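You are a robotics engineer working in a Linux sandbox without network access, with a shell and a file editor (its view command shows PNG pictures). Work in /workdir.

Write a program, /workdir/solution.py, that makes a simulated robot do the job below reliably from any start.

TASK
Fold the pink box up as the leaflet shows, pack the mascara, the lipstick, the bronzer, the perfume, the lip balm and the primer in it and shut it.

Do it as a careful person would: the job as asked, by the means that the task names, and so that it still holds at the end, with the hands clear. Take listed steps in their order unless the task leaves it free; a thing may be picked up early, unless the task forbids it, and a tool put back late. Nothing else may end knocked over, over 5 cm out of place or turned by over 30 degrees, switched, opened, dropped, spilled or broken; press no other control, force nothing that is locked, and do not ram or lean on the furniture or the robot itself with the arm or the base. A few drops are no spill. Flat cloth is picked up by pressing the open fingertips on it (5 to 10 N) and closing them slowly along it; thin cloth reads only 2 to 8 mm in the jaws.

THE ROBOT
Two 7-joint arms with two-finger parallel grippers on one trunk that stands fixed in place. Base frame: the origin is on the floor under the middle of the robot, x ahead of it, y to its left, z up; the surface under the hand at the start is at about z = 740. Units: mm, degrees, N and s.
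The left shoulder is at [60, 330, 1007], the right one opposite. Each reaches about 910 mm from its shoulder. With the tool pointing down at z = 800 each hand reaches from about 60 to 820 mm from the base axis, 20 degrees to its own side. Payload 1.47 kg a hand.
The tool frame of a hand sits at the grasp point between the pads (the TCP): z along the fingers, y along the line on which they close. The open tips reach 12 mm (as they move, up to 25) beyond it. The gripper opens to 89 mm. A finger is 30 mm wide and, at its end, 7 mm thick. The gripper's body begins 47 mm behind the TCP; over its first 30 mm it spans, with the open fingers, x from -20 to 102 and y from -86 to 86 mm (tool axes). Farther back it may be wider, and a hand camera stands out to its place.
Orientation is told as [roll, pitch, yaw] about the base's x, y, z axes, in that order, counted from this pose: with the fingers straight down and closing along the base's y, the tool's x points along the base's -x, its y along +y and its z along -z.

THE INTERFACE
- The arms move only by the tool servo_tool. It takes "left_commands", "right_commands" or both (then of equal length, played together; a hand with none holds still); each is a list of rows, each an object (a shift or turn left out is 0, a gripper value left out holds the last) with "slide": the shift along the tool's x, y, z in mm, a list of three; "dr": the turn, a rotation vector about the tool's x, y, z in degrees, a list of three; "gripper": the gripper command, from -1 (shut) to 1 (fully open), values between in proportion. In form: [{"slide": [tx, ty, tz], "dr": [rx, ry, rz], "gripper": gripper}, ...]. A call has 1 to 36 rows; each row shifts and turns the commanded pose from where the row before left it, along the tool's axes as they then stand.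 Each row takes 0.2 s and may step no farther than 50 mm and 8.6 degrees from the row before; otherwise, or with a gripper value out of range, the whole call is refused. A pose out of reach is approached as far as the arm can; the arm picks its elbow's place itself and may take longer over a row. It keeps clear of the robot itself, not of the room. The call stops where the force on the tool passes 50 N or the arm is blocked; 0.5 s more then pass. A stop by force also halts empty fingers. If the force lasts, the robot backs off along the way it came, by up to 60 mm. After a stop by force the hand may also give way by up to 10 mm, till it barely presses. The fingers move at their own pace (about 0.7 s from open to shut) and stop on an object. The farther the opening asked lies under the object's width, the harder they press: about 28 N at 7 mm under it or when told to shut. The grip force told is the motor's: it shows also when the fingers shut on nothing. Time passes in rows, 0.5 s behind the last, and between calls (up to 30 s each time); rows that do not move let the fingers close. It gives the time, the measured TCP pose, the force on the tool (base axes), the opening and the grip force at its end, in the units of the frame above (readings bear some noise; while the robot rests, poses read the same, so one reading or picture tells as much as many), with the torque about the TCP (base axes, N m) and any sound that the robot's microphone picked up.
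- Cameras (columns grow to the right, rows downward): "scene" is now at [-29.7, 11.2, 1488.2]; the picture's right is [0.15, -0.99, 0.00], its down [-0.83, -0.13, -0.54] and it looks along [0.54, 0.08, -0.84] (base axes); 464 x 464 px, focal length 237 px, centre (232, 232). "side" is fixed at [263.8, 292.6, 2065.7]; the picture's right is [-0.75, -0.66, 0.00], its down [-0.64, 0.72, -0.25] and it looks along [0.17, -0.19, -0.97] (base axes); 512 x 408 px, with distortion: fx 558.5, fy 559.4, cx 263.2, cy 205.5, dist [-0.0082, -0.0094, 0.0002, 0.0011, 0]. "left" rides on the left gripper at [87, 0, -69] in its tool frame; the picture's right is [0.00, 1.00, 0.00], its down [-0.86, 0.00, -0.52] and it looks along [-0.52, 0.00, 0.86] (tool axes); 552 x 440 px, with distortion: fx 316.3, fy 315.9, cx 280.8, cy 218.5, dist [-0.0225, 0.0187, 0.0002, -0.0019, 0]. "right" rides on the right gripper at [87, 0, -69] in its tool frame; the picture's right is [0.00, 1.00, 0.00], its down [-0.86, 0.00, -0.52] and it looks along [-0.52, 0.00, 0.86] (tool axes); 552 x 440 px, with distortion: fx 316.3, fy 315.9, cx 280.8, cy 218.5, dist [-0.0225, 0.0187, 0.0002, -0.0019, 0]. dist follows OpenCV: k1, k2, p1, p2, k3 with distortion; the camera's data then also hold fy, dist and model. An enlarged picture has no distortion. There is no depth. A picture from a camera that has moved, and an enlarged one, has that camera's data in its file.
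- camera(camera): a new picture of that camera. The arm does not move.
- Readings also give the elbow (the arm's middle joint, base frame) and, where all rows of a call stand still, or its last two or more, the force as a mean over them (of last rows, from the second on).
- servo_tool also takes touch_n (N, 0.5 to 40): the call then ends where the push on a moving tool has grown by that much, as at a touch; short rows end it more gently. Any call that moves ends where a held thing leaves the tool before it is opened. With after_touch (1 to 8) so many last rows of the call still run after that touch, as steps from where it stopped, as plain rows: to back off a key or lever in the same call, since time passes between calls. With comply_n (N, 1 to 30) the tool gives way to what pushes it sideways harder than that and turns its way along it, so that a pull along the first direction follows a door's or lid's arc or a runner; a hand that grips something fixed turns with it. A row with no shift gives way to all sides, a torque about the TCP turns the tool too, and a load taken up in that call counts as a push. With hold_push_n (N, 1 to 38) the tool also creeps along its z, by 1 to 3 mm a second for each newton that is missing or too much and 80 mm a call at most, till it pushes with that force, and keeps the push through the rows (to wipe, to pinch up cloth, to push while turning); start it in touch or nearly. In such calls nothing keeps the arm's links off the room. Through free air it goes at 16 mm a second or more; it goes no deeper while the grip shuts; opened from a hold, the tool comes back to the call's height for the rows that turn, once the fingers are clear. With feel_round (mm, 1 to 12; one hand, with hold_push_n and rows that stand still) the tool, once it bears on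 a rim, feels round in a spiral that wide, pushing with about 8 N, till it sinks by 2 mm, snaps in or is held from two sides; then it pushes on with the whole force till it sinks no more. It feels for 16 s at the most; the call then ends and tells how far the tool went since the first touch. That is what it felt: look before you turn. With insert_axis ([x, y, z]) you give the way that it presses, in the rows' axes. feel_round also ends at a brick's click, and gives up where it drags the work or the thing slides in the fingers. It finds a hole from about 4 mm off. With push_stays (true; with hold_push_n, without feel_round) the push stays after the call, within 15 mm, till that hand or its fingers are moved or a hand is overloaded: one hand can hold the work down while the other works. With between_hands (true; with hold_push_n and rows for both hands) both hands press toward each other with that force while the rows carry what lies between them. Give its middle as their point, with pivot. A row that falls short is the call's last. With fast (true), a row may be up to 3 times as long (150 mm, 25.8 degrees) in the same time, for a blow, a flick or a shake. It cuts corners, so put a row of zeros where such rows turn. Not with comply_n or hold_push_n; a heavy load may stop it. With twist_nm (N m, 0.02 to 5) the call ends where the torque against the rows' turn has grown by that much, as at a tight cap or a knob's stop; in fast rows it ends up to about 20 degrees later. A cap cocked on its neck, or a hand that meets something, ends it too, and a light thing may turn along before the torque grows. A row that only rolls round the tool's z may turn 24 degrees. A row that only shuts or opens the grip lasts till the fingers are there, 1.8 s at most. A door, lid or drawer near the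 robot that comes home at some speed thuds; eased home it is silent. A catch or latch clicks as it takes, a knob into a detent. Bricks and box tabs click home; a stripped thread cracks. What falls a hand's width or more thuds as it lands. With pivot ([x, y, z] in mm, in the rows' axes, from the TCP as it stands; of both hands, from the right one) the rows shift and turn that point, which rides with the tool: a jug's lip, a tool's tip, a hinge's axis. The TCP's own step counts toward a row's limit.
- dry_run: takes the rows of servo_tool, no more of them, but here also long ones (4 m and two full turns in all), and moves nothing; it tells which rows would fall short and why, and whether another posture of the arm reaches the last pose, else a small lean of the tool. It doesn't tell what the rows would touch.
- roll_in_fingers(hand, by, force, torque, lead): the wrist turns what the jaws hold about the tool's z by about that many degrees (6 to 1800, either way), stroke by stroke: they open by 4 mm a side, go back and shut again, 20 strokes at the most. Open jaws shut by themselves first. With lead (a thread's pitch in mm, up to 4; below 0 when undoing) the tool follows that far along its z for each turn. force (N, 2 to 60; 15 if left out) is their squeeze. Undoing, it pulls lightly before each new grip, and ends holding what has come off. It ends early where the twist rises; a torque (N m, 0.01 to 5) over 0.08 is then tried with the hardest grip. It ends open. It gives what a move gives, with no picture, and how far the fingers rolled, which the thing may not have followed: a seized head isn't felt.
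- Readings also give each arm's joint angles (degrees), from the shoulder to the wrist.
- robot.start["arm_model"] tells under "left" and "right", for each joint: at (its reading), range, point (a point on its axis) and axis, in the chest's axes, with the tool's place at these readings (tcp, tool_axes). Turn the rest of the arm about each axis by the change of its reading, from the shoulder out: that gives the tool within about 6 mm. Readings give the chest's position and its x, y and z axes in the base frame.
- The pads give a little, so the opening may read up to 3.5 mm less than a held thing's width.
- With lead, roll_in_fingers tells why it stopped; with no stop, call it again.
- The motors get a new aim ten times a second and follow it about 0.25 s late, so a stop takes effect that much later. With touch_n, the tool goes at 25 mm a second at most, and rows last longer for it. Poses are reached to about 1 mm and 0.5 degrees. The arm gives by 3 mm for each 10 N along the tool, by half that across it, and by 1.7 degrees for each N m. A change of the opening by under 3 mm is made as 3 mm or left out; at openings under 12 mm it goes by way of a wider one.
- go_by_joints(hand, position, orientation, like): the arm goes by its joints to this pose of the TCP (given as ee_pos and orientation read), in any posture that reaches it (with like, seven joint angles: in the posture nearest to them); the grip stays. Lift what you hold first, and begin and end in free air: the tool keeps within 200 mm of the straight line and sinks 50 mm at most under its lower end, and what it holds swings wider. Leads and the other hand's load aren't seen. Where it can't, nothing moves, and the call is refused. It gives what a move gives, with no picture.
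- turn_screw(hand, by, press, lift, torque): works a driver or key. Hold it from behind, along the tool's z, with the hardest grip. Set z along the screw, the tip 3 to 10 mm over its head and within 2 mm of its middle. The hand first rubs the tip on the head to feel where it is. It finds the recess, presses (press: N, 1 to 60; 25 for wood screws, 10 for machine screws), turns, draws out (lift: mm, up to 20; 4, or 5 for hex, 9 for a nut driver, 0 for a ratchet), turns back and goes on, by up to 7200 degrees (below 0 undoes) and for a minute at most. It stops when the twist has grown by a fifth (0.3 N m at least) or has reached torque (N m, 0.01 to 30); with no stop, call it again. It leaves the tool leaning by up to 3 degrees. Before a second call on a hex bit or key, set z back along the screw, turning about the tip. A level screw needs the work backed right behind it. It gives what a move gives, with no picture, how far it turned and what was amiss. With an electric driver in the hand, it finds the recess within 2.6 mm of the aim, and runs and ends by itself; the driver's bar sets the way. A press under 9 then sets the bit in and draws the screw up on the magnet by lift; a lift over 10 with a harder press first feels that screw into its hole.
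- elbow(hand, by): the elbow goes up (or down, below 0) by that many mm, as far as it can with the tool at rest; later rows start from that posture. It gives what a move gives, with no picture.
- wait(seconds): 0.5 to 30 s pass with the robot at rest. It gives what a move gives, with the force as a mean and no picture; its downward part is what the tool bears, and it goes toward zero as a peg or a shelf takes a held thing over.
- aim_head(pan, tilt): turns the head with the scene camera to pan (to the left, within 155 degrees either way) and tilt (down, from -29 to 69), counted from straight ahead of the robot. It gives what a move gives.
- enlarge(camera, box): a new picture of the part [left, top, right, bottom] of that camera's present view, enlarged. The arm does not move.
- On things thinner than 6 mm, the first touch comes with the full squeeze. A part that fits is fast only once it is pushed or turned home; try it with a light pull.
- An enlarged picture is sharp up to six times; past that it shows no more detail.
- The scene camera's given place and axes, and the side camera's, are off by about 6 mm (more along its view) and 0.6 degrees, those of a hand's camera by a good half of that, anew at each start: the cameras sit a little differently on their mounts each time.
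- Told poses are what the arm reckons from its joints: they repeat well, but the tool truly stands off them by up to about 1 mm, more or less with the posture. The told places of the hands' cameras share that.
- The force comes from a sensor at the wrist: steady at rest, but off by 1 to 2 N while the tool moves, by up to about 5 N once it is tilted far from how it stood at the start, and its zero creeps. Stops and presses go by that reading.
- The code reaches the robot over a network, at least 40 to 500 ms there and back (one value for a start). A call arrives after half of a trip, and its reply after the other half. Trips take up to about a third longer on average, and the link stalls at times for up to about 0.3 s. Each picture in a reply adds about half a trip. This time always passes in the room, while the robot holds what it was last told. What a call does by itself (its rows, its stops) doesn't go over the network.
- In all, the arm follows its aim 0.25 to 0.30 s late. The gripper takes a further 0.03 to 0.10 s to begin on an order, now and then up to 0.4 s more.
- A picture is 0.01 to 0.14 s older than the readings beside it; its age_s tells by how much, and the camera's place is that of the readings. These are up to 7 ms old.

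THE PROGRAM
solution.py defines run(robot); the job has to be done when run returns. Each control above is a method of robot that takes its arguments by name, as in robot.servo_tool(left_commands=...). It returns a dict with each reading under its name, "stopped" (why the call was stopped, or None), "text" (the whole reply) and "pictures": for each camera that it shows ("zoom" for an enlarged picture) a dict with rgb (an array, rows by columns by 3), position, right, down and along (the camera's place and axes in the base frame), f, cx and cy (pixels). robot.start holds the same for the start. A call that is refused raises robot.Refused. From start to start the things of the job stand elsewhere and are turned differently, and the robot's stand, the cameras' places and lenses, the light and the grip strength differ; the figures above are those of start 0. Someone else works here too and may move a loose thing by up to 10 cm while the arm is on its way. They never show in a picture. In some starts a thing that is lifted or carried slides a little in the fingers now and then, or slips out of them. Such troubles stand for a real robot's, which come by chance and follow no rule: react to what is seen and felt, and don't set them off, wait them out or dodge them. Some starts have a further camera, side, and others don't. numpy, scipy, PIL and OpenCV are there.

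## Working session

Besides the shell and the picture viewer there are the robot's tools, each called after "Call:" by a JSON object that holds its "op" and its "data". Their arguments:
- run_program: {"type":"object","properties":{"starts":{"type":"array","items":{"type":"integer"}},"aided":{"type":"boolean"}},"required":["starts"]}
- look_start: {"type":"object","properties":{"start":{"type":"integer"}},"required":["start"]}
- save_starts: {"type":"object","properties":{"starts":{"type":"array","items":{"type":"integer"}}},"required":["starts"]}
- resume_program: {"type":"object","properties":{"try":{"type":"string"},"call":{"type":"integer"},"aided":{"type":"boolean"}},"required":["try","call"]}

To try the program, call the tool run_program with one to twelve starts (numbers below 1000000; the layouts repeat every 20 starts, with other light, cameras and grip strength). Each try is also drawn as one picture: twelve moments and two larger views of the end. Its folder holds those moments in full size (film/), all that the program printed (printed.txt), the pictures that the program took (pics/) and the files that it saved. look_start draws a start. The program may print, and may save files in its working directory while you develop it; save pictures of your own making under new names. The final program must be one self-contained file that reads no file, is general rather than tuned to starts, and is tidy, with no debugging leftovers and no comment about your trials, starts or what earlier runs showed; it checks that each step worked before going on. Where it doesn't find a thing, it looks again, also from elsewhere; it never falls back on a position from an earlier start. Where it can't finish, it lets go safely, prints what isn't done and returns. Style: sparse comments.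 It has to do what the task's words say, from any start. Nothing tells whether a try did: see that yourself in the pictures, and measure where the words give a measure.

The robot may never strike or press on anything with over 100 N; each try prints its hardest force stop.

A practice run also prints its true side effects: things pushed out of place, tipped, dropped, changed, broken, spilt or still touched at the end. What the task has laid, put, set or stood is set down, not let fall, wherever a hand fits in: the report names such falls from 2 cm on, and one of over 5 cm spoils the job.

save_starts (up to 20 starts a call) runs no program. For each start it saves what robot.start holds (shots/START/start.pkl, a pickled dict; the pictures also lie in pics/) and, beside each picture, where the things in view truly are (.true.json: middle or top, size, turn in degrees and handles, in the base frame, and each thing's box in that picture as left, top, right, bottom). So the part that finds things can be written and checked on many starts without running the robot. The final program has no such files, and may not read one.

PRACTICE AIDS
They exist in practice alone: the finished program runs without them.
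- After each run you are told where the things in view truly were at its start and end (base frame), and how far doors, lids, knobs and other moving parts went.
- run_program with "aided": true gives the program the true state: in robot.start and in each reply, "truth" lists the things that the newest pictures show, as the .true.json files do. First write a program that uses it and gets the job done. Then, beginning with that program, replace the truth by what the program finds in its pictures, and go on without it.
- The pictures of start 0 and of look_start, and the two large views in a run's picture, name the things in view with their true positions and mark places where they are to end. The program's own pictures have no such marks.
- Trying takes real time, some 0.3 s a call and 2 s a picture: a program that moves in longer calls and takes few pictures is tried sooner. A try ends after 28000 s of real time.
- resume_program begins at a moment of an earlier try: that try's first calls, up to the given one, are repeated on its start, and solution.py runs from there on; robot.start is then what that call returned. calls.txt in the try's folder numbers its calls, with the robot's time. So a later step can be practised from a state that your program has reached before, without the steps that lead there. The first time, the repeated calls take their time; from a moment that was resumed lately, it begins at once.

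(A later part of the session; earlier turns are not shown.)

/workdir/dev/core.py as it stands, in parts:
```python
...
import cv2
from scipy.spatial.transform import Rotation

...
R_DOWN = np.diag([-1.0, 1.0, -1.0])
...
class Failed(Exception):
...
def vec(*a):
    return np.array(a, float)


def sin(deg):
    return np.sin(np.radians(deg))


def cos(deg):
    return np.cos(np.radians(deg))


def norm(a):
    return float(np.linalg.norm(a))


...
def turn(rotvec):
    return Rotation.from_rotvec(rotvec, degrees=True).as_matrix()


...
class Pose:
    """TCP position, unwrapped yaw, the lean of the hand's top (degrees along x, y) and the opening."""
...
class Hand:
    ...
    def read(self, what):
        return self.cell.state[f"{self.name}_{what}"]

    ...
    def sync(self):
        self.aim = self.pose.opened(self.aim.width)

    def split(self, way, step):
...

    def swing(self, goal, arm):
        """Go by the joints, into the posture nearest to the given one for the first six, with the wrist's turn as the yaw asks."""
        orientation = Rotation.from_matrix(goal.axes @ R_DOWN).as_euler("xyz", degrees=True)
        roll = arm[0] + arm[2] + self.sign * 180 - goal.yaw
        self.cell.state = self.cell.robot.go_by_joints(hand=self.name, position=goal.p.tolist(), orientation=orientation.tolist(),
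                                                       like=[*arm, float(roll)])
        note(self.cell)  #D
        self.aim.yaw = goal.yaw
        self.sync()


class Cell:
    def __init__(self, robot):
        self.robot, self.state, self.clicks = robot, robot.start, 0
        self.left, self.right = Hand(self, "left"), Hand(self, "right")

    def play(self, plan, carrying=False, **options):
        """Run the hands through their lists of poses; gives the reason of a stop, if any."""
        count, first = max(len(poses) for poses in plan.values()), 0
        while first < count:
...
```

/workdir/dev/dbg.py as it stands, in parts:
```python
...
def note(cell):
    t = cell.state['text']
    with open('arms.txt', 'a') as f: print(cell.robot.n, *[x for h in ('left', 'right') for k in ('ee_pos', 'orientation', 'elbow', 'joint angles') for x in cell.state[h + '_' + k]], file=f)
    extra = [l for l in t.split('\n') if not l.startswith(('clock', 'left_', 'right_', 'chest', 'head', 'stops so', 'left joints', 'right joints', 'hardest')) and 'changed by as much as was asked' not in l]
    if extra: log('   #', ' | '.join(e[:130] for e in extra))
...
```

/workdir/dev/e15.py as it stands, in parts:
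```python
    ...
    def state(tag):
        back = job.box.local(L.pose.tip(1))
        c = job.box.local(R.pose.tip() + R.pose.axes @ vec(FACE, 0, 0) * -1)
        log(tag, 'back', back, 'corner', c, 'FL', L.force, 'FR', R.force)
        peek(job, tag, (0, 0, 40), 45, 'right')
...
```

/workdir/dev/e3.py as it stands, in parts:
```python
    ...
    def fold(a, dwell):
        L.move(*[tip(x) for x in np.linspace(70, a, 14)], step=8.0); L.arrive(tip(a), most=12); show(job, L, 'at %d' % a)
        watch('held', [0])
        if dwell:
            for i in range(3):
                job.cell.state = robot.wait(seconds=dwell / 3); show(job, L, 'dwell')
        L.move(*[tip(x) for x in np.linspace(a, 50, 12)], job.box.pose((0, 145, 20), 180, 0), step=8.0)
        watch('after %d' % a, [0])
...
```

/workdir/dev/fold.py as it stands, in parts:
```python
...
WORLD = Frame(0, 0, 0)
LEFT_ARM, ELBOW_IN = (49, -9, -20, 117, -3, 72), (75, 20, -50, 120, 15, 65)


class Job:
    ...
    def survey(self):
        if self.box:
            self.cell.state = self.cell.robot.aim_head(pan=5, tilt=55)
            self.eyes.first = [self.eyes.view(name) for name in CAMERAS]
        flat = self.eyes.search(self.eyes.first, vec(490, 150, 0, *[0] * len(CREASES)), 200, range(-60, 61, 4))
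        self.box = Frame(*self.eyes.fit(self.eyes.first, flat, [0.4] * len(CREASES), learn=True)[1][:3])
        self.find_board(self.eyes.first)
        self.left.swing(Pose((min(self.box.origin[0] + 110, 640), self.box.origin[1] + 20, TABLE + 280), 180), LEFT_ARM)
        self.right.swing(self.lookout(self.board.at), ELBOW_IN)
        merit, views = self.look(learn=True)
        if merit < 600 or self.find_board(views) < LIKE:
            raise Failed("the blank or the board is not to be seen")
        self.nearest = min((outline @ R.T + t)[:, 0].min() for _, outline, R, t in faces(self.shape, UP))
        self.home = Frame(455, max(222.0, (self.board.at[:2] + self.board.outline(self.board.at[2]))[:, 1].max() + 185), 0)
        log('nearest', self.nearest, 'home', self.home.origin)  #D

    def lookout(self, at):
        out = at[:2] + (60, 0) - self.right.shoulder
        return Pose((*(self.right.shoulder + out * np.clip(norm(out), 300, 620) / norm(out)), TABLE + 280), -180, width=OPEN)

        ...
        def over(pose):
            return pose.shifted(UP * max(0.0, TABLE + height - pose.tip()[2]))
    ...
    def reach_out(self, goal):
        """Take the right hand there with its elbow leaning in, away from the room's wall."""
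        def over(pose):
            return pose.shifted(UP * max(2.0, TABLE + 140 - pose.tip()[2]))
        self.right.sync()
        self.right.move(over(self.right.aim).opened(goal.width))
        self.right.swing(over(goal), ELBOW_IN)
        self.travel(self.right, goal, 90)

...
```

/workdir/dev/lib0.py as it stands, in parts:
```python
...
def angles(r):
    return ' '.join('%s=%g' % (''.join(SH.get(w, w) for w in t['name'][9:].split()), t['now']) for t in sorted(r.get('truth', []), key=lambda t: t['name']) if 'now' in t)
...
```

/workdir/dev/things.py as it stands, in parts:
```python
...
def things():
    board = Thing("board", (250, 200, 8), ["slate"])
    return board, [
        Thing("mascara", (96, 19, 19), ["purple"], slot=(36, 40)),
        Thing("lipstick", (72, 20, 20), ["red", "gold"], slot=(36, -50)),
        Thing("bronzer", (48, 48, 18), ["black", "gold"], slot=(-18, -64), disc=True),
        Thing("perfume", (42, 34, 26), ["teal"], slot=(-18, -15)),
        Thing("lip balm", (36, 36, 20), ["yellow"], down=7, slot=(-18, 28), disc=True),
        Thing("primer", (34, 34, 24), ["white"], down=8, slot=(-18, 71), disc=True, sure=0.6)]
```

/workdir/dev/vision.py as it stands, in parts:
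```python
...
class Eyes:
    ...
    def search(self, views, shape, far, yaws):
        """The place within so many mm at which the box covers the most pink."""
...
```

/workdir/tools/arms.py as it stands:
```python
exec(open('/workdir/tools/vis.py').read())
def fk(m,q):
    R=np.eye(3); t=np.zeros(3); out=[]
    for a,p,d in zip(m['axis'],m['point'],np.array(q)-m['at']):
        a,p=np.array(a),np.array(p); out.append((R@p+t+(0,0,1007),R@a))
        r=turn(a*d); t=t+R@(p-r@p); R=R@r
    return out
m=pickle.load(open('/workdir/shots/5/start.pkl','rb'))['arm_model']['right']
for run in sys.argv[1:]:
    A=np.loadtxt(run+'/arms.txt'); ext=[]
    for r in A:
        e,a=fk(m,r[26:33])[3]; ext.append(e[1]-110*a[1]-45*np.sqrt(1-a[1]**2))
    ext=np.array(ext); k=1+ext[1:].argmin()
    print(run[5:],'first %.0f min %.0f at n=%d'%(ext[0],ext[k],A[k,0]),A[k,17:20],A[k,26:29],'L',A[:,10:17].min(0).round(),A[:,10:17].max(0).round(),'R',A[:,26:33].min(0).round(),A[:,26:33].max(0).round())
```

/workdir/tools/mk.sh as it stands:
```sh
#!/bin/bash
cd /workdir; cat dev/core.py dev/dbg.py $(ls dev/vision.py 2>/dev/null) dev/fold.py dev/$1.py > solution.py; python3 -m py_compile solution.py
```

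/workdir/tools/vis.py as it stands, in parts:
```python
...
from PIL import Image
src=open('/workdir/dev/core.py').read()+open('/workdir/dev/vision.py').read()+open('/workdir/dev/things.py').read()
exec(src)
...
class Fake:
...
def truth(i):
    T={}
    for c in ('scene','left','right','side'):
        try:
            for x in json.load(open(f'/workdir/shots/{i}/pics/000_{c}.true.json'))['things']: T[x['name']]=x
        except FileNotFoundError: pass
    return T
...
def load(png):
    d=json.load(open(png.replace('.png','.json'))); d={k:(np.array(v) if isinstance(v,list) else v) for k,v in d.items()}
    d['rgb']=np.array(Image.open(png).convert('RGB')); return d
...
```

```bash
cd /workdir && python3 - <<'E'
p='dev/core.py'; s=open(p).read()
a=s.index('    def swing(self, goal, arm):'); b=s.index('class Cell:')
s=s[:a]+'''    def links(self, angles):
        """The elbow's place, and the tool's place and axes, at these joint angles."""
        start = self.cell.robot.start
        model, R, t = start["arm_model"][self.name], np.transpose(start["chest axes"]), vec(*start["chest position"])
        points = []
        for axis, point, change in zip(model["axis"], model["point"], angles - model["at"]):
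            points.append(R @ point + t)
            joint = turn(change * vec(*axis))
            R, t = R @ joint, t + R @ (point - joint @ point)
        return points[3], R @ model["tcp"] + t, R @ np.transpose(model["tool_axes"])

    def posture(self, goal):
        """Joint angles for the pose, with the wrist's turn as the yaw asks and the right elbow clear of the room's wall."""
        usual = vec(49, -9, -20, 117, -3, 72, 209 - goal.yaw) if self.sign > 0 else vec(80, 25, -50, 120, 15, 65, -150 - goal.yaw)
        def misses(angles):
            elbow, p, axes = self.links(angles)
            off = Rotation.from_matrix(axes.T @ goal.axes).as_rotvec(degrees=True)
            return vec(*(p - goal.p), *(5 * off), min(0.0, elbow[1] + 235), *(0.02 * (angles - usual)))
        return least_squares(misses, usual).x

    def swing(self, goal):
        """Go there by the joints."""
        orientation = Rotation.from_matrix(goal.axes @ R_DOWN).as_euler("xyz", degrees=True)
        self.cell.state = self.cell.robot.go_by_joints(hand=self.name, position=goal.p.tolist(), orientation=orientation.tolist(),
                                                       like=self.posture(goal).tolist())
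        note(self.cell)  #D
        if self.cell.state["stopped"]:
            self.sync()
            raise Failed(f"the {self.name} arm met something on its way")
        self.aim.yaw = goal.yaw
        self.sync()


'''+s[b:]
s=s.replace("from scipy.spatial","from scipy.optimize import least_squares\nfrom scipy.spatial")
open(p,'w').write(s)
p='dev/fold.py'; s=open(p).read()
s=s.replace("LEFT_ARM, ELBOW_IN = (49, -9, -20, 117, -3, 72), (75, 20, -50, 120, 15, 65)\n","")
s=s.replace(", LEFT_ARM)",")").replace(", ELBOW_IN)",")")
s=s.replace('''"""Take the right hand there with its elbow leaning in, away from the room's wall."""''','''"""Take the right hand there by its joints, as its elbow drifts outward in long moves."""''')
open(p,'w').write(s)
p='dev/things.py'; s=open(p).read()
s=s.replace("slot=(-18, -64)","slot=(-18, 63)").replace("slot=(-18, -15)","slot=(-18, 16)").replace("slot=(-18, 28)","slot=(-18, -25)").replace("slot=(-18, 71)","slot=(-18, -65)")
open(p,'w').write(s)
E
cat > tools/t15.py <<'E'
exec(open('/workdir/tools/arms.py').read().split("for run in")[0])
def ext(q): e,a=fk(m,q)[3]; return e[1]-110*a[1]-45*np.sqrt(1-a[1]**2)
def path(H,q0,q1):
    Q=[q0+t*(q1-q0) for t in np.linspace(0,1,21)]; P=np.array([H.links(q)[1] for q in Q])
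    line=np.linspace(P[0],P[-1],200); dev=np.linalg.norm(P[:,None]-line,axis=2).min(1).max()
    return 'ext %.0f>%.0f>%.0f dev %.0f sink %.0f'%(ext(q0),min(map(ext,Q)),ext(q1),dev,min(P[0,2],P[-1,2])-P[:,2].min())
def lookout(at):
    out=at[:2]+(60,0)-vec(60,-330); return Pose((*(vec(60,-330)+out*np.clip(norm(out),300,620)/norm(out)),1020),-180,width=89)
for i in range(20):
    s=pickle.load(open(f'/workdir/shots/{i}/start.pkl','rb')); C=Cell(Fake(s)); T=truth(i)
    b=np.mean([T[n]['centre'] for n in ('mascara','lipstick','bronzer','perfume','lip balm','primer') if n in T],0)
    q=C.right.posture(lookout(b)); print(i,q.round(),path(C.right,np.array(s['right_joint angles']),q))
H=C.right; A=np.loadtxt('/workdir/runs/074_start10/arms.txt')
qb=H.posture(Pose((392,50,900),-90,(0,-14)))
print('box',qb.round())
for x,y in ((320,-235),(400,-280),(350,-20),(640,-200),(540,-330),(330,-320),(300,-100)):
  for yaw in (-240,-150,-60):
    q=H.posture(Pose((x,y,900),yaw,14*vec(cos(yaw),sin(yaw)))); print(x,y,yaw,q.round(),path(H,qb,q))
E
python3 tools/t15.py
```

```text
0 [ 70.  17. -54.  94.  14.  76.  14.] ext -472>-473>-352 dev 18 sink 10
1 [ 70.  19. -53.  93.  15.  76.  15.] ext -472>-472>-346 dev 22 sink 8
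2 [ 55.  27. -50.  82.  21.  80.   5.] ext -528>-528>-338 dev 30 sink 0
3 [ 78.  16. -57.  97.  14.  75.  18.] ext -304>-441>-354 dev 102 sink 0
4 [ 83.  17. -73. 100.  17.  75.   6.] ext -527>-527>-354 dev 33 sink 20
5 [ 73.  17. -60.  96.  15.  76.  11.] ext -476>-476>-354 dev 19 sink 6
6 [ 71.  19. -64.  96.  17.  76.   4.] ext -499>-499>-354 dev 17 sink 5
7 [ 98.  15. -76. 102.  15.  74.  18.] ext -478>-479>-353 dev 38 sink 35
8 [ 97.  16. -82. 104.  17.  75.  10.] ext -478>-478>-354 dev 41 sink 32
9 [ 80.  17. -67.  98.  16.  75.   9.] ext -529>-529>-354 dev 21 sink 5
10 [ 95.  16. -78. 102.  16.  75.  13.] ext -480>-480>-354 dev 31 sink 17
11 [ 58.  27. -49.  81.  21.  81.   9.] ext -479>-479>-330 dev 17 sink 2
12 [ 56.  28. -49.  81.  21.  81.   7.] ext -469>-469>-332 dev 18 sink 4
13 [ 119.   31. -113.  116.   29.   79.   -4.] ext -329>-456>-308 dev 114 sink 112
14 [ 56.  27. -49.  81.  21.  81.   7.] ext -470>-470>-334 dev 18 sink 5
15 [ 78.  16. -60.  97.  15.  75.  15.] ext -182>-466>-354 dev 169 sink 0
16 [ 68.  19. -53.  93.  15.  76.  13.] ext -482>-482>-349 dev 12 sink 1
17 [ 92.  16. -77. 102.  16.  75.  12.] ext -482>-482>-354 dev 32 sink 23
18 [ 55.  28. -49.  80.  21.  81.   7.] ext -295>-439>-332 dev 127 sink 1
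19 [ 66.  20. -53.  91.  16.  77.  10.] ext -464>-464>-348 dev 13 sink 0
box [110.  12. -66. 125.  31.  44. -66.]
320 -235 -240 [ 150.   64. -122.  158.   40.   67.   52.] ext -344>-344>-271 dev 72 sink 70
320 -235 -150 [ 148.   70. -131.  166.   58.   71.  -55.] ext -344>-344>-263 dev 79 sink 76
320 -235 -60 [ 130.   52. -127.  153.   49.   83. -149.] ext -344>-344>-256 dev 66 sink 57
400 -280 -240 [ 131.   47. -117.  150.   36.   55.   45.] ext -344>-344>-260 dev 57 sink 53
400 -280 -150 [ 127.   50. -124.  155.   58.   60.  -67.] ext -344>-344>-254 dev 60 sink 57
400 -280 -60 [ 112.   33. -117.  140.   42.   73. -150.] ext -344>-344>-299 dev 46 sink 33
350 -20 -240 [139.  30. -93. 128.  19.  59.  95.] ext -344>-344>-299 dev 20 sink 20
350 -20 -150 [ 152.   41. -106.  142.   51.   48.  -18.] ext -344>-344>-300 dev 40 sink 40
350 -20 -60 [ 137.   28. -102.  133.   48.   63. -113.] ext -344>-344>-318 dev 21 sink 20
640 -200 -240 [ 57.  34. -49.  96.  15.  56.  66.] ext -344>-344>-307 dev 36 sink 0
640 -200 -150 [ 52.  26. -46. 107.  33.  45. -40.] ext -344>-345>-345 dev 33 sink 0
640 -200 -60 [  37.   38.  -40.   83.   37.   77. -130.] ext -344>-350>-350 dev 46 sink 0
540 -330 -240 [ 85.  19. -83. 128.   9.  44.  57.] ext -344>-354>-354 dev 42 sink 7
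540 -330 -150 [ 86.  20. -91. 131.  41.  45. -62.] ext -344>-354>-354 dev 43 sink 7
540 -330 -60 [  54.   27.  -68.  111.   37.   73. -149.] ext -344>-354>-354 dev 46 sink 1
330 -320 -240 [ 139.   64. -127.  163.   40.   63.   36.] ext -344>-344>-243 dev 77 sink 71
330 -320 -150 [ 131.   65. -136.  166.   55.   71.  -74.] ext -344>-344>-224 dev 80 sink 70
330 -320 -60 [ 116.   46. -129.  151.   43.   81. -161.] ext -344>-344>-254 dev 72 sink 51
300 -100 -240 [ 156.   53. -111.  144.   37.   68.   76.] ext -344>-344>-295 dev 56 sink 55
300 -100 -150 [ 163.   63. -119.  157.   60.   63.  -29.] ext -344>-344>-314 dev 73 sink 72
300 -100 -60 [ 147.   50. -120.  147.   57.   78. -127.] ext -344>-344>-288 dev 59 sink 54/workdir/tools/t15.py:2: RuntimeWarning: invalid value encountered in sqrt
  def ext(q): e,a=fk(m,q)[3]; return e[1]-110*a[1]-45*np.sqrt(1-a[1]**2)
```

```bash
cd /workdir && python3 - <<'E'
p='dev/core.py'; s=open(p).read()
s=s.replace('''"""The elbow's place, and the tool's place and axes, at these joint angles."""''','''"""The outer end of the elbow's housing, and the tool's place and axes, at these joint angles."""''')
s=s.replace('''        points = []
''','''        ends = []
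''').replace("points.append(R @ point + t)","ends.append(R @ (point - 110 * vec(*axis)) + t)").replace("return points[3], R","return ends[3], R")
s=s.replace("vec(80, 25, -50, 120, 15, 65, -150 - goal.yaw)","vec(55, 5, -30, 120, 10, 65, -150 - goal.yaw)")
s=s.replace("min(0.0, elbow[1] + 235)","min(0.0, elbow[1] + 410)")
open(p,'w').write(s)
p='dev/fold.py'; s=open(p).read()
s=s.replace("out = at[:2] + (60, 0) - self.right.shoulder","out = at[:2] + (110, 0) - self.right.shoulder").replace("np.clip(norm(out), 300, 620)","np.clip(norm(out), 540, 620)")
open(p,'w').write(s)
p='tools/t15.py'; s=open(p).read()
s=s.replace("(60,0)-vec","(110,0)-vec").replace("300,620","540,620").replace("np.sqrt(1-a[1]**2)","np.sqrt(max(0,1-a[1]**2))").replace("(-240,-150,-60)","(-240,-130)").replace("(640,-200),","(640,-200),(480,-200),(500,-60),")
open(p,'w').write(s)
E
python3 tools/t15.py
```

```text
0 [ 44.  23. -29.  81.  11.  79.  15.] ext -472>-472>-356 dev 17 sink 0
1 [ 45.  24. -28.  79.  11.  79.  17.] ext -472>-472>-352 dev 26 sink 0
2 [ 33.  33. -27.  66.  14.  84.   9.] ext -528>-528>-359 dev 59 sink 0
3 [ 48.  21. -29.  84.  10.  78.  19.] ext -304>-437>-357 dev 114 sink 0
4 [ 43.  18. -32.  88.  10.  77.  10.] ext -527>-527>-376 dev 18 sink 0
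5 [ 43.  22. -30.  83.  11.  78.  13.] ext -476>-476>-363 dev 10 sink 0
6 [ 39.  22. -31.  83.  11.  78.   8.] ext -499>-499>-372 dev 24 sink 0
7 [ 52.  15. -29.  91.   8.  76.  22.] ext -478>-478>-369 dev 11 sink 0
8 [ 48.  14. -32.  93.   8.  75.  16.] ext -478>-478>-380 dev 4 sink 0
9 [ 44.  20. -31.  86.  10.  77.  13.] ext -529>-529>-370 dev 18 sink 0
10 [ 49.  15. -31.  91.   8.  76.  18.] ext -480>-480>-374 dev 5 sink 0
11 [ 37.  33. -26.  66.  14.  84.  13.] ext -479>-479>-349 dev 23 sink 0
12 [ 35.  33. -26.  66.  14.  84.  11.] ext -469>-469>-353 dev 25 sink 0
13 [ 46.  14. -33.  93.   8.  75.  13.] ext -329>-442>-385 dev 56 sink 0
14 [ 35.  33. -27.  66.  14.  84.  11.] ext -470>-470>-355 dev 26 sink 0
15 [ 46.  21. -30.  84.  10.  78.  16.] ext -182>-443>-361 dev 169 sink 0
16 [ 43.  25. -29.  79.  12.  80.  14.] ext -482>-482>-356 dev 13 sink 0
17 [ 48.  16. -31.  90.   8.  76.  16.] ext -482>-482>-375 dev 7 sink 0
18 [ 35.  33. -27.  66.  14.  84.  11.] ext -295>-445>-354 dev 145 sink 0
19 [ 41.  26. -29.  77.  12.  80.  12.] ext -464>-464>-358 dev 21 sink 0
box [ 65.   5. -20. 126.  18.  40. -57.]
320 -235 -240 [  3. -40.  27. 161.   4.  54.  83.] ext -377>-467>-432 dev 28 sink 0
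320 -235 -130 [ -2. -48.  19. 168.  30.  51. -56.] ext -377>-481>-423 dev 40 sink 0
400 -280 -240 [ -6. -24.  21. 152.  -7.  46.  79.] ext -377>-449>-422 dev 25 sink 0
400 -280 -130 [-11. -27.  15. 156.  25.  43. -64.] ext -377>-455>-415 dev 35 sink 0
350 -20 -240 [ 69.   0. -16. 128. -15.  58. 122.] ext -377>-389>-389 dev 14 sink 6
350 -20 -130 [ 45. -12.   2. 146.   2.  32.  -5.] ext -377>-443>-443 dev 2 sink 0
640 -200 -240 [ 44.  28. -32.  97.   1.  55.  75.] ext -377>-377>-345 dev 30 sink 4
640 -200 -130 [ 34.  22. -27. 105.  26.  47. -57.] ext -377>-381>-381 dev 30 sink 0
480 -200 -240 [ -4.  -2.  27. 132. -17.  50.  94.] ext -377>-428>-428 dev 13 sink 5
480 -200 -130 [-17.  -9.  32. 140.  21.  37. -51.] ext -377>-431>-422 dev 21 sink 0
500 -60 -240 [ 64.  16. -29. 112.  -8.  56. 100.] ext -377>-377>-346 dev 7 sink 6
500 -60 -130 [ 57.   6. -27. 126.  13.  36. -29.] ext -377>-396>-396 dev 6 sink 1
540 -330 -240 [ 65.   6. -61. 128. -11.  44.  72.] ext -377>-415>-415 dev 41 sink 6
540 -330 -130 [ 71.   7. -76. 129.  26.  44. -72.] ext -377>-417>-417 dev 43 sink 7
330 -320 -240 [ -4. -43.  16. 166.  -2.  51.  70.] ext -377>-475>-421 dev 35 sink 0
330 -320 -130 [ -9. -45.   3. 168.  18.  51. -67.] ext -377>-481>-415 dev 53 sink 0
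300 -100 -240 [ 31. -19.  20. 147.  -8.  56. 114.] ext -377>-445>-445 dev 22 sink 0
300 -100 -130 [ 11. -38.  34. 161.  34.  42. -32.] ext -377>-462>-441 dev 48 sink 0
```

```bash
cd /workdir && python3 - <<'E'
p='dev/core.py'; s=open(p).read()
s=s.replace('''    def posture(self, goal):
        """Joint angles for the pose, with the wrist's turn as the yaw asks and the right elbow clear of the room's wall."""
        usual = vec(49, -9, -20, 117, -3, 72, 209 - goal.yaw) if self.sign > 0 else vec(55, 5, -30, 120, 10, 65, -150 - goal.yaw)
''','''    def posture(self, goal, shoulder):
        """Joint angles for the pose, with the first one near the given and the right elbow clear of the room's wall."""
        usual = vec(shoulder, 0, 30 - shoulder, 120, 0, 70, 30 + self.sign * 180 - goal.yaw)
''')
s=s.replace("def swing(self, goal):","def swing(self, goal, shoulder):").replace("self.posture(goal).tolist()","self.posture(goal, shoulder).tolist()")
open(p,'w').write(s)
p='dev/fold.py'; s=open(p).read()
s=s.replace("TABLE + 280), 180))","TABLE + 280), 180), 45)").replace("self.right.swing(self.lookout(self.board.at))","self.right.swing(self.lookout(self.board.at), 65)").replace("self.right.swing(over(goal))","self.right.swing(over(goal), 0)")
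open(p,'w').write(s)
p='tools/t15.py'; s=open(p).read()
s=s.replace("q=C.right.posture(lookout(b)); print(i,q.round(),path(C.right,np.array(s['right_joint angles']),q))","""q=C.right.posture(lookout(b),65); ql=C.left.posture(Pose((min(T['pink box']['centre'][0]+110,640),T['pink box']['centre'][1]+20,1020),180),45)
    if i in (0,2,3,4,12,13,15,18): print(i,q.round(),path(C.right,np.array(s['right_joint angles']),q),'L',ql.round(),path(C.left,np.array(s['left_joint angles']),ql)[-18:])""")
s=s.replace("qb=H.posture(Pose((392,50,900),-90,(0,-14)))","qb=H.posture(Pose((392,50,900),-90,(0,-14)),25)").replace("sin(yaw))));","sin(yaw))),0);")
s+='''
import re,glob
for run in glob.glob('/workdir/runs/074_start*')[:4]:
    A=np.loadtxt(run+'/arms.txt'); n=int(re.search(r'STEP 15.*n=(\\d+)',open(run+'/log.txt').read()).group(1)); r=A[A[:,0]==n+1][0]
    q=H.posture(lookout(vec(450,-150)),0); print(r[17:23],r[26:33],q.round(),path(H,r[26:33],q), path(H,q,H.posture(Pose((320,-235,900),-130),0)))
'''
open(p,'w').write(s)
E
python3 tools/t15.py; head -1 runs/074_start10/arms.txt >/dev/null; sed -n 1p runs/074_start10/arms.txt | cut -d' ' -f1-17;  sed -n 1p runs/074_start12/arms.txt | cut -d' ' -f1-17
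```

```text
0 [ 47.  24. -32.  81.  13.  79.  15.] ext -472>-472>-352 dev 16 sink 0 L [ 36.   4. -22. 104.   2.  72.  14.] >-423 dev 4 sink 0
2 [ 35.  33. -29.  66.  15.  84.   8.] ext -528>-528>-356 dev 59 sink 0 L [ 35.  20. -17.  84.   6.  77.  18.] -379 dev 42 sink 0
3 [ 51.  21. -33.  84.  12.  78.  18.] ext -304>-437>-352 dev 114 sink 0 L [ 31.  15. -20.  90.   5.  76.  11.] >-398 dev 7 sink 0
4 [ 46.  19. -36.  88.  11.  77.   9.] ext -527>-527>-371 dev 15 sink 0 L [ 31.  29. -14.  70.   7.  82.  17.] -365 dev 16 sink 0
12 [ 37.  33. -29.  66.  15.  84.  11.] ext -469>-469>-350 dev 25 sink 0 L [ 25.  24. -18.  77.   7.  80.   7.] -392 dev 15 sink 0
13 [ 50.  15. -37.  93.   9.  75.  12.] ext -329>-443>-380 dev 56 sink 0 L [ 38.  10. -19.  96.   3.  74.  19.] >-400 dev 5 sink 0
15 [ 49.  21. -33.  84.  12.  78.  15.] ext -182>-445>-356 dev 171 sink 0 L [ 32.  14. -20.  91.   5.  75.  11.] -399 dev 23 sink 0
18 [ 36.  33. -29.  66.  15.  84.  10.] ext -295>-445>-351 dev 145 sink 0 L [ 26.  25. -17.  76.   7.  80.   9.] -387 dev 14 sink 0
box [ 33.   5.  13. 126.  13.  40. -54.]
320 -235 -240 [  3. -40.  27. 161.   4.  54.  83.] ext -387>-444>-432 dev 20 sink 0
320 -235 -130 [ -2. -48.  19. 168.  30.  51. -56.] ext -387>-451>-423 dev 35 sink 0
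400 -280 -240 [ -6. -24.  21. 152.  -7.  46.  79.] ext -387>-435>-422 dev 29 sink 0
400 -280 -130 [-11. -27.  15. 156.  25.  43. -64.] ext -387>-439>-415 dev 36 sink 0
350 -20 -240 [ 12.   0.  41. 128. -15.  58. 122.] ext -387>-391>-390 dev 13 sink 4
350 -20 -130 [ 11. -14.  36. 146.  17.  33. -16.] ext -387>-415>-414 dev 12 sink 0
640 -200 -240 [  3.  26.  17.  96. -25.  59.  91.] ext -387>-425>-425 dev 29 sink 2
640 -200 -130 [ 11.  20.  -1. 105.  13.  44. -49.] ext -387>-418>-418 dev 31 sink 0
480 -200 -240 [ -6.  -2.  29. 132. -17.  50.  94.] ext -387>-427>-427 dev 14 sink 3
480 -200 -130 [-17.  -9.  32. 140.  21.  37. -51.] ext -387>-427>-422 dev 21 sink 0
500 -60 -240 [ 12.  16.  27. 111. -24.  60. 112.] ext -387>-395>-395 dev 7 sink 7
500 -60 -130 [  0.   6.  30. 127.   3.  35. -22.] ext -387>-421>-421 dev 5 sink 1
540 -330 -240 [-95. -19.  97. 128.  10.  44.  57.] ext -387>-417>-352 dev 84 sink 0
540 -330 -130 [ 71.   7. -76. 129.  26.  44. -72.] ext -387>-417>-417 dev 43 sink 16
330 -320 -240 [ -4. -43.  16. 166.  -2.  51.  70.] ext -387>-449>-421 dev 40 sink 0
330 -320 -130 [ -9. -45.   3. 168.  18.  51. -67.] ext -387>-453>-415 dev 59 sink 0
300 -100 -240 [ 10. -23.  40. 147.   2.  56. 106.] ext -387>-420>-416 dev 21 sink 0
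300 -100 -130 [ 11. -38.  34. 161.  34.  42. -32.] ext -387>-443>-441 dev 31 sink 0
[378.6 185.2 902.2  20.5 -14.5  -2.9] [ 19.3  21.3  40.8 115.7 -34.3  26.2 -96.6] [ 2. 13. 21. 93. -5. 75. 23.] ext -345>-427>-427 dev 56 sink 0 ext -427>-430>-426 dev 30 sink 0
[373.2 184.6 901.9  20.6 -14.5  -3.2] [ 27.5  18.6  32.3 117.  -28.   24.3 -99.8] [ 2. 13. 21. 93. -5. 75. 23.] ext -338>-427>-427 dev 54 sink 0 ext -427>-430>-426 dev 30 sink 0
[434.5 176.3 901.6  20.5 -14.6  -0.3] [  13.7   26.8   42.4  110.1  -33.6   27.6 -106.3] [ 2. 13. 21. 93. -5. 75. 23.] ext -356>-427>-427 dev 52 sink 0 ext -427>-430>-426 dev 30 sink 0
[375.7 186.3 901.9  20.4 -14.4  -2.6] [  28.1   18.9   31.6  116.4  -26.9   24.5 -101.5] [ 2. 13. 21. 93. -5. 75. 23.] ext -337>-427>-427 dev 53 sink 0 ext -427>-430>-426 dev 30 sink 0
1 585.3 191.4 1020.3 0.0 0.0 -180.0 167.9 283.0 1280.1 32.5 13.6 -20.3 92.1 4.9 75.1 11.5
1 640.3 214.7 1020.0 0.1 -0.2 179.9 222.2 298.0 1253.9 11.4 23.6 -0.3 77.1 0.3 79.5 11.0
```

```bash
cd /workdir && ls && wc -l dev/*.py && cat dev/core.py
```

```text
__pycache__
dev
dev_old
final_v1.py
pics
runs
shots
solution.py
start0
tools
   240 dev/core.py
    62 dev/dbg.py
    11 dev/e1.py
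    28 dev/e10.py
    13 dev/e11.py
    35 dev/e12.py
    23 dev/e13.py
    72 dev/e14.py
   106 dev/e15.py
    14 dev/e2.py
    26 dev/e3.py
    18 dev/e4.py
     7 dev/e5.py
     5 dev/e6.py
    17 dev/e7.py
    13 dev/e8.py
    42 dev/e9.py
   698 dev/fold.py
   507 dev/fold_x.py
    89 dev/lib0.py
    17 dev/main.py
    58 dev/things.py
   304 dev/vision.py
  2405 total
import re
from functools import partial

import numpy as np
import cv2
from scipy.optimize import least_squares
from scipy.spatial.transform import Rotation

TABLE = 740.0
CARD = 3.0
OPEN = 89.0
R_DOWN = np.diag([-1.0, 1.0, -1.0])
UP = np.array([0.0, 0.0, 1.0])


class Failed(Exception):
    pass


def vec(*a):
    return np.array(a, float)


def sin(deg):
    return np.sin(np.radians(deg))


def cos(deg):
    return np.cos(np.radians(deg))


def norm(a):
    return float(np.linalg.norm(a))


def wrap(deg):
    return (deg + 180.0) % 360.0 - 180.0


def turn(rotvec):
    return Rotation.from_rotvec(rotvec, degrees=True).as_matrix()


def spin(deg):
    return turn([0.0, 0.0, deg])


def reach(width):
    """How far the fingertips stand beyond the TCP at this opening."""
    return np.sqrt(56.7 ** 2 - ((width - 17.0) / 2) ** 2) - 31.6


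class Pose:
    """TCP position, unwrapped yaw, the lean of the hand's top (degrees along x, y) and the opening."""

    def __init__(self, p, yaw, lean=(0, 0), width=0.0):
        self.p, self.yaw, self.lean, self.width = np.array(p, float), float(yaw), np.array(lean[:2], float), float(width)

    @property
    def axes(self):
        return turn([-self.lean[1], self.lean[0], 0.0]) @ spin(self.yaw) @ R_DOWN

    def tip(self, side=0):
        return self.p + self.axes @ vec(0, side * self.width / 2, reach(self.width))

    def shifted(self, d):
        return Pose(self.p + d, self.yaw, self.lean, self.width)

    def opened(self, width):
        return Pose(self.p, self.yaw, self.lean, width)

    def toward(self, other, t):
        return Pose(self.p + t * (other.p - self.p), self.yaw + t * (other.yaw - self.yaw),
                    self.lean + t * (other.lean - self.lean), other.width)


class Hand:
    def __init__(self, cell, name):
        self.cell, self.name = cell, name
        self.sign = 1 if name == "left" else -1
        self.shoulder = vec(60, 330 * self.sign)
        self.zero = np.zeros(3)
        self.aim = Pose((0, 0, 0), 0, width=OPEN)
        self.sync()

    def read(self, what):
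        return self.cell.state[f"{self.name}_{what}"]

    @property
    def pose(self):
        p = np.array(self.read("ee_pos"), float)
        R = Rotation.from_euler("xyz", self.read("orientation"), degrees=True).as_matrix()
        top = R[:, 2]
        lean = top[:2] / max(norm(top[:2]), 1e-9) * np.degrees(np.arccos(np.clip(top[2], -1, 1)))
        flat = turn([-lean[1], lean[0], 0.0]).T @ R
        yaw = np.degrees(np.arctan2(flat[1, 0], flat[0, 0]))
        return Pose(p, self.aim.yaw + wrap(yaw - self.aim.yaw), lean, self.read("grip_width"))

    @property
    def force(self):
        return np.array(self.read("wrist_force"), float) - self.zero

    def tare(self):
        self.zero = np.array(self.read("wrist_force"), float)

    def sync(self):
        self.aim = self.pose.opened(self.aim.width)

    def split(self, way, step):
        out, last = [], self.aim
        for goal in way:
            angle = abs(goal.yaw - last.yaw) + norm(goal.lean - last.lean)
            n = int(max(1, np.ceil(norm(goal.p - last.p) / step - 1e-6), np.ceil(angle / 8.4)))
            out += [last.toward(goal, (i + 1) / n) for i in range(n)]
            last = goal
        return out

    def rows(self, poses):
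        out, last = [], self.aim
        for q in poses:
            R = last.axes
            out.append({"slide": (R.T @ (q.p - last.p)).tolist(),
                        "dr": Rotation.from_matrix(R.T @ q.axes).as_rotvec(degrees=True).tolist(),
                        "gripper": float(np.clip(q.width / 44.5 - 1, -1, 1))})
            last = q
        return out

    def move(self, *way, step=40.0, **options):
        return self.cell.play({self: self.split(way, step)}, **options)

    def shift(self, d, **options):
        return self.move(self.aim.shifted(d), **options)

    def press(self, d, force, most, first=0.0, stiffness=2.0):
        """Go along d, by the given way at most, till the steady push there is about the force."""
        gone, step = 0.0, first
        while True:
            if step:
                self.shift(step * d, step=2.5)
                gone += step
            missing = force + self.force @ d
            if missing < 1.0:
                return True
            step = min(most - gone, 4.0, max(missing / stiffness, 2.0 if missing > force - 1.0 else 0.0))
            if step < 0.2:
                return False

    def keep_pressing(self, force):
        axis = self.aim.axes.T @ -UP
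        self.cell.play({self: [self.aim] * 4}, hold_push_n=force, push_stays=True, insert_axis=axis.tolist(), comply_n=2)

    def links(self, angles):
        """The outer end of the elbow's housing, and the tool's place and axes, at these joint angles."""
        start = self.cell.robot.start
        model, R, t = start["arm_model"][self.name], np.transpose(start["chest axes"]), vec(*start["chest position"])
        ends = []
        for axis, point, change in zip(model["axis"], model["point"], angles - model["at"]):
            ends.append(R @ (point - 110 * vec(*axis)) + t)
            joint = turn(change * vec(*axis))
            R, t = R @ joint, t + R @ (point - joint @ point)
        return ends[3], R @ model["tcp"] + t, R @ np.transpose(model["tool_axes"])

    def posture(self, goal, shoulder):
        """Joint angles for the pose, with the first one near the given and the right elbow clear of the room's wall."""
        usual = vec(shoulder, 0, 30 - shoulder, 120, 0, 70, 30 + self.sign * 180 - goal.yaw)
        def misses(angles):
            elbow, p, axes = self.links(angles)
            off = Rotation.from_matrix(axes.T @ goal.axes).as_rotvec(degrees=True)
            return vec(*(p - goal.p), *(5 * off), min(0.0, elbow[1] + 410), *(0.02 * (angles - usual)))
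        return least_squares(misses, usual).x

    def swing(self, goal, shoulder):
        """Go there by the joints."""
        orientation = Rotation.from_matrix(goal.axes @ R_DOWN).as_euler("xyz", degrees=True)
        self.cell.state = self.cell.robot.go_by_joints(hand=self.name, position=goal.p.tolist(), orientation=orientation.tolist(),
                                                       like=self.posture(goal, shoulder).tolist())
        note(self.cell)  #D
        if self.cell.state["stopped"]:
            self.sync()
            raise Failed(f"the {self.name} arm met something on its way")
        self.aim.yaw = goal.yaw
        self.sync()


class Cell:
    def __init__(self, robot):
        self.robot, self.state, self.clicks = robot, robot.start, 0
        self.left, self.right = Hand(self, "left"), Hand(self, "right")

    def play(self, plan, carrying=False, **options):
        """Run the hands through their lists of poses; gives the reason of a stop, if any."""
        count, first = max(len(poses) for poses in plan.values()), 0
        while first < count:
            last = min(first + 36, count)
            part = {hand: (poses + [poses[-1]] * count)[first:last] for hand, poses in plan.items()}
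            self.state = self.robot.servo_tool(**{f"{hand.name}_commands": hand.rows(poses) for hand, poses in part.items()}, **options)
            stopped, text = self.state["stopped"], self.state["text"]
            short = "out of reach" in text
            self.clicks += sum(line.count("click") for line in text.splitlines() if line.startswith("heard"))
            note(self)  #D
            for hand in (self.left, self.right):
                if hand in part:
                    hand.aim = part[hand][-1]
                if stopped or short or hand not in part or "hold_push_n" in options:
                    hand.sync()
            if short and not stopped:
                raise Failed("a pose is out of reach")
            if stopped and (carrying or "held thing" not in stopped):
                return stopped
            if stopped:
                row = re.search(r"in row (\d+)", text)
                done = first + (int(row.group(1)) - 1 if row else last - first - 1)
                plan = {hand: hand.split(poses[min(done, len(poses) - 1):][:1], 10.0) + poses[done + 1:] for hand, poses in plan.items()}
                count, last = max(len(poses) for poses in plan.values()), 0
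            first = last
        return None


class Frame:
    """The box's frame: u from its front to its lid, v to the left, z above the table."""

    def __init__(self, x, y, yaw):
        self.origin, self.yaw = vec(x, y, TABLE), float(yaw)

    def toward(self, other, t):
        return Frame(*(self.origin + t * (other.origin - self.origin))[:2], self.yaw + t * (other.yaw - self.yaw))

    def way(self, d):
        return spin(self.yaw) @ vec(*d, *[0] * (3 - len(d)))

    def world(self, q):
        return self.origin + self.way(q)

    def local(self, p):
        return spin(-self.yaw) @ (p - self.origin)

    def pose(self, q, yaw, width=0.0, side=0, lean=(0, 0)):
        """The pose with the end of one pad's inner face (side +-1), or the middle of both (0), at q."""
        pose = Pose((0, 0, 0), yaw + self.yaw, self.way(lean), width)
        return pose.shifted(self.world(q) - pose.tip(side))
```

```bash
cd /workdir && cat dev/main.py && cat tools/mk.py && cat dev/dbg.py
```

```text
def run(robot):
    robot = Proxy(robot)  #D
    job = Job(robot)
    steps = job.steps()
    if STATE: restore(job, STATE)  #D
    for i, (_, step) in enumerate(steps):
        if STATE and i < STATE['step']: continue  #D
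        save(job, i); log('STEP', i, _, 'n=%d t=%.0f' % (robot.n, job.cell.state['clock']))  #D
        if i > LAST: return  #D
        trouble = job.attempt(step)
        if trouble:
            job.attempt(job.withdraw, 1)
            print(f"Not done, as {trouble}: {', '.join(what for what, _ in steps[i:])}.")
            return
    print("The box is folded, packed and shut.")
#!/usr/bin/env python3
"""mk.py [final] [state=path] [last=N] [peek=0] [rescue=0]"""
import sys, re, base64, py_compile
o=dict(a.split('=') if '=' in a else (a,'1') for a in sys.argv[1:])
rd=lambda n: open(f'/workdir/dev/{o.get(n,n)}.py').read()
if 'final' in o:
    s=''.join(rd(n) for n in ('core','vision','things','fold','main'))
    s=''.join(l for l in s.splitlines(True) if not l.rstrip().endswith('#D'))
else:
    st='None'
    if 'state' in o: st="__import__('pickle').loads(__import__('base64').b64decode(%r))"%base64.b64encode(open(o['state'],'rb').read())
    s=rd('core')+f"\nSTATE={st}\nLAST={o.get('last',99)}\nPEEK={o.get('peek',1)}\nRESCUE={o.get('rescue',1)}\n"+''.join(rd(n) for n in ('dbg','vision','things','fold','main'))
open('/workdir/solution.py','w').write(s); py_compile.compile('/workdir/solution.py',doraise=True)

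np.set_printoptions(suppress=True, precision=1, linewidth=250)
def log(*a):
    with open('log.txt', 'a') as f: print(*a, file=f)
class Proxy:
    def __init__(s, robot, n=0): s.r, s.n, s.start, s.Refused, s.truth, s.pic = robot, n, robot.start, robot.Refused, {}, 0
    def __getattr__(s, name):
        def call(**k):
            s.n += 1
            r = getattr(s.r, name)(**k)
            if name in ('camera', 'enlarge'):
                for t in r.get('truth', []): s.truth[t['name']] = t
            else: s.truth = {}
            return r
        return call
def note(cell):
    t = cell.state['text']
    with open('arms.txt', 'a') as f: print(cell.robot.n, *[x for h in ('left', 'right') for k in ('ee_pos', 'orientation', 'elbow', 'joint angles') for x in cell.state[h + '_' + k]], file=f)
    extra = [l for l in t.split('\n') if not l.startswith(('clock', 'left_', 'right_', 'chest', 'head', 'stops so', 'left joints', 'right joints', 'hardest')) and 'changed by as much as was asked' not in l]
    if extra: log('   #', ' | '.join(e[:130] for e in extra))
NAMES = {'front wall': 'front', 'wall top': 'top', 'inner wall': 'inner', 'back wall': 'back', 'lid flap': 'flap', 'left lid wing': 'left wing', 'right lid wing': 'right wing'}
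def short(n): return ''.join({'left': 'L', 'right': 'R', 'front': 'f', 'back': 'b'}.get(w, w) if ' ' in n else w for w in n.split())
def true_angles(T): return {NAMES.get(n[9:], n[9:]): t['now'] for n, t in T.items() if 'now' in t}
def true_box(T):
    t = T.get('pink box')
    if not t: return None
    yaw = t['yaw'] + 90
    for n in ('pink box front wall', 'pink box back wall'):
        if n in T:
            a = np.array(T[n]['axis']); a = a * np.sign(a[1]); yaw = (yaw + 2 * np.degrees(np.arctan2(-a[0], a[1]))) / 3; break
    return vec(*t['centre'][:2], yaw)
def peek(job, tag, cam):
    if not PEEK: return
    robot = job.cell.robot; robot.camera(camera=cam)
    log('    SEE', tag, 'n=%d' % robot.n, ' '.join('%s=%.0f' % (short(n), a) for n, a in true_angles(robot.truth).items() if abs(a - job.expected[n][0]) > 2.5), true_box(robot.truth))
def show(job, hand, tag='', side=0):
    log('   ', tag, hand.name[0], job.box.local(hand.pose.tip(side)), 'F', spin(-job.box.yaw) @ hand.force, 'w', hand.read('grip_width'))
def judge(job, views, fitted, agreed):
    robot = job.cell.robot; T = robot.truth; b = true_box(T); A = true_angles(T)
    ang = ' '.join('%s=%.0f/%s' % (short(n), a, '%.0f' % A[n] if n in A else '?') for n, a in zip(CREASES, fitted[3:]) if abs(a - job.expected[n][0]) > 3 or abs(A.get(n, a) - a) > 3)
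    bad = b is not None and (norm(b[:2] - fitted[:2]) > 4 or abs(b[2] - fitted[2]) > 2)
    log('  LOOK' + (' BAD' if bad else ''), 'n=%d' % robot.n, fitted[:3], 'moved', fitted[:3] - job.shape[:3], 'err', None if b is None else fitted[:3] - b, 'L%.0f' % agreed, 'stray', [int(v.stray(fitted)) for v in views], ang)
    import pickle
    with open('looks.pkl', 'ab') as f: pickle.dump(dict(n=robot.n, shape=job.shape, play=[p for _, p in job.expected.values()], fitted=fitted, box=b, angles=A, errors=job.eyes.errors, certainty=job.eyes.certainty, white=dict(job.eyes.white), eyes=[v.data['position'] for v in views]), f)
    if bad and RESCUE: fitted = vec(*b, *fitted[3:])
    return fitted
def told(job, item, score, at, tag):
    t = job.cell.robot.truth.get(item.name)
    log('   ', item.name, tag, '%.2f' % score, at, 'err', t and vec(*(at[:2] - t['centre'][:2]), 0 if item.disc else wrap(2 * (at[2] - t['yaw'])) / 2))
def save(job, i):
    import pickle
    P = lambda p: (p.p, p.yaw, p.lean, p.width)
    s = dict(step=i, n=job.cell.robot.n, box=job.box and (*job.box.origin[:2], job.box.yaw), nearest=job.nearest, home=job.home and (*job.home.origin[:2], job.home.yaw), clicks=job.cell.clicks, packed=[t.name for t in job.packed], expected=job.expected, seen=job.seen,
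             held=job.held and (job.held[0].sign, *job.held[1:]), aims=[P(h.aim) for h in job.hands.values()], zeros=[h.zero for h in job.hands.values()],
             at=[t.at for t in [job.board] + job.items], errors=job.eyes.errors, certainty=job.eyes.certainty, white=job.eyes.white)
    with open('state%02d.pkl' % i, 'wb') as f: pickle.dump(s, f)
def restore(job, s):
    job.cell.robot.n += s['n']; job.home = Frame(*s['home']) if s.get('home') else Frame(*s['box']); job.cell.clicks = s.get('clicks', 0); job.packed = [t for t in job.items if t.name in s.get('packed', [])]; job.box = Frame(*s['box']); job.nearest = s['nearest']; job.expected = s['expected']; job.seen = s['seen']
    for h, a, z in zip(job.hands.values(), s['aims'], s['zeros']): h.aim, h.zero = Pose(*a), z
    if s['held']: job.holder = job.hands[s['held'][0]]; job.held = (job.holder, *s['held'][1:]); job.anchor = job.holder.pose
    for t, a in zip([job.board] + job.items, s['at']): t.at = a
    job.eyes.errors, job.eyes.certainty, job.eyes.white = s['errors'], s['certainty'], s['white']
```

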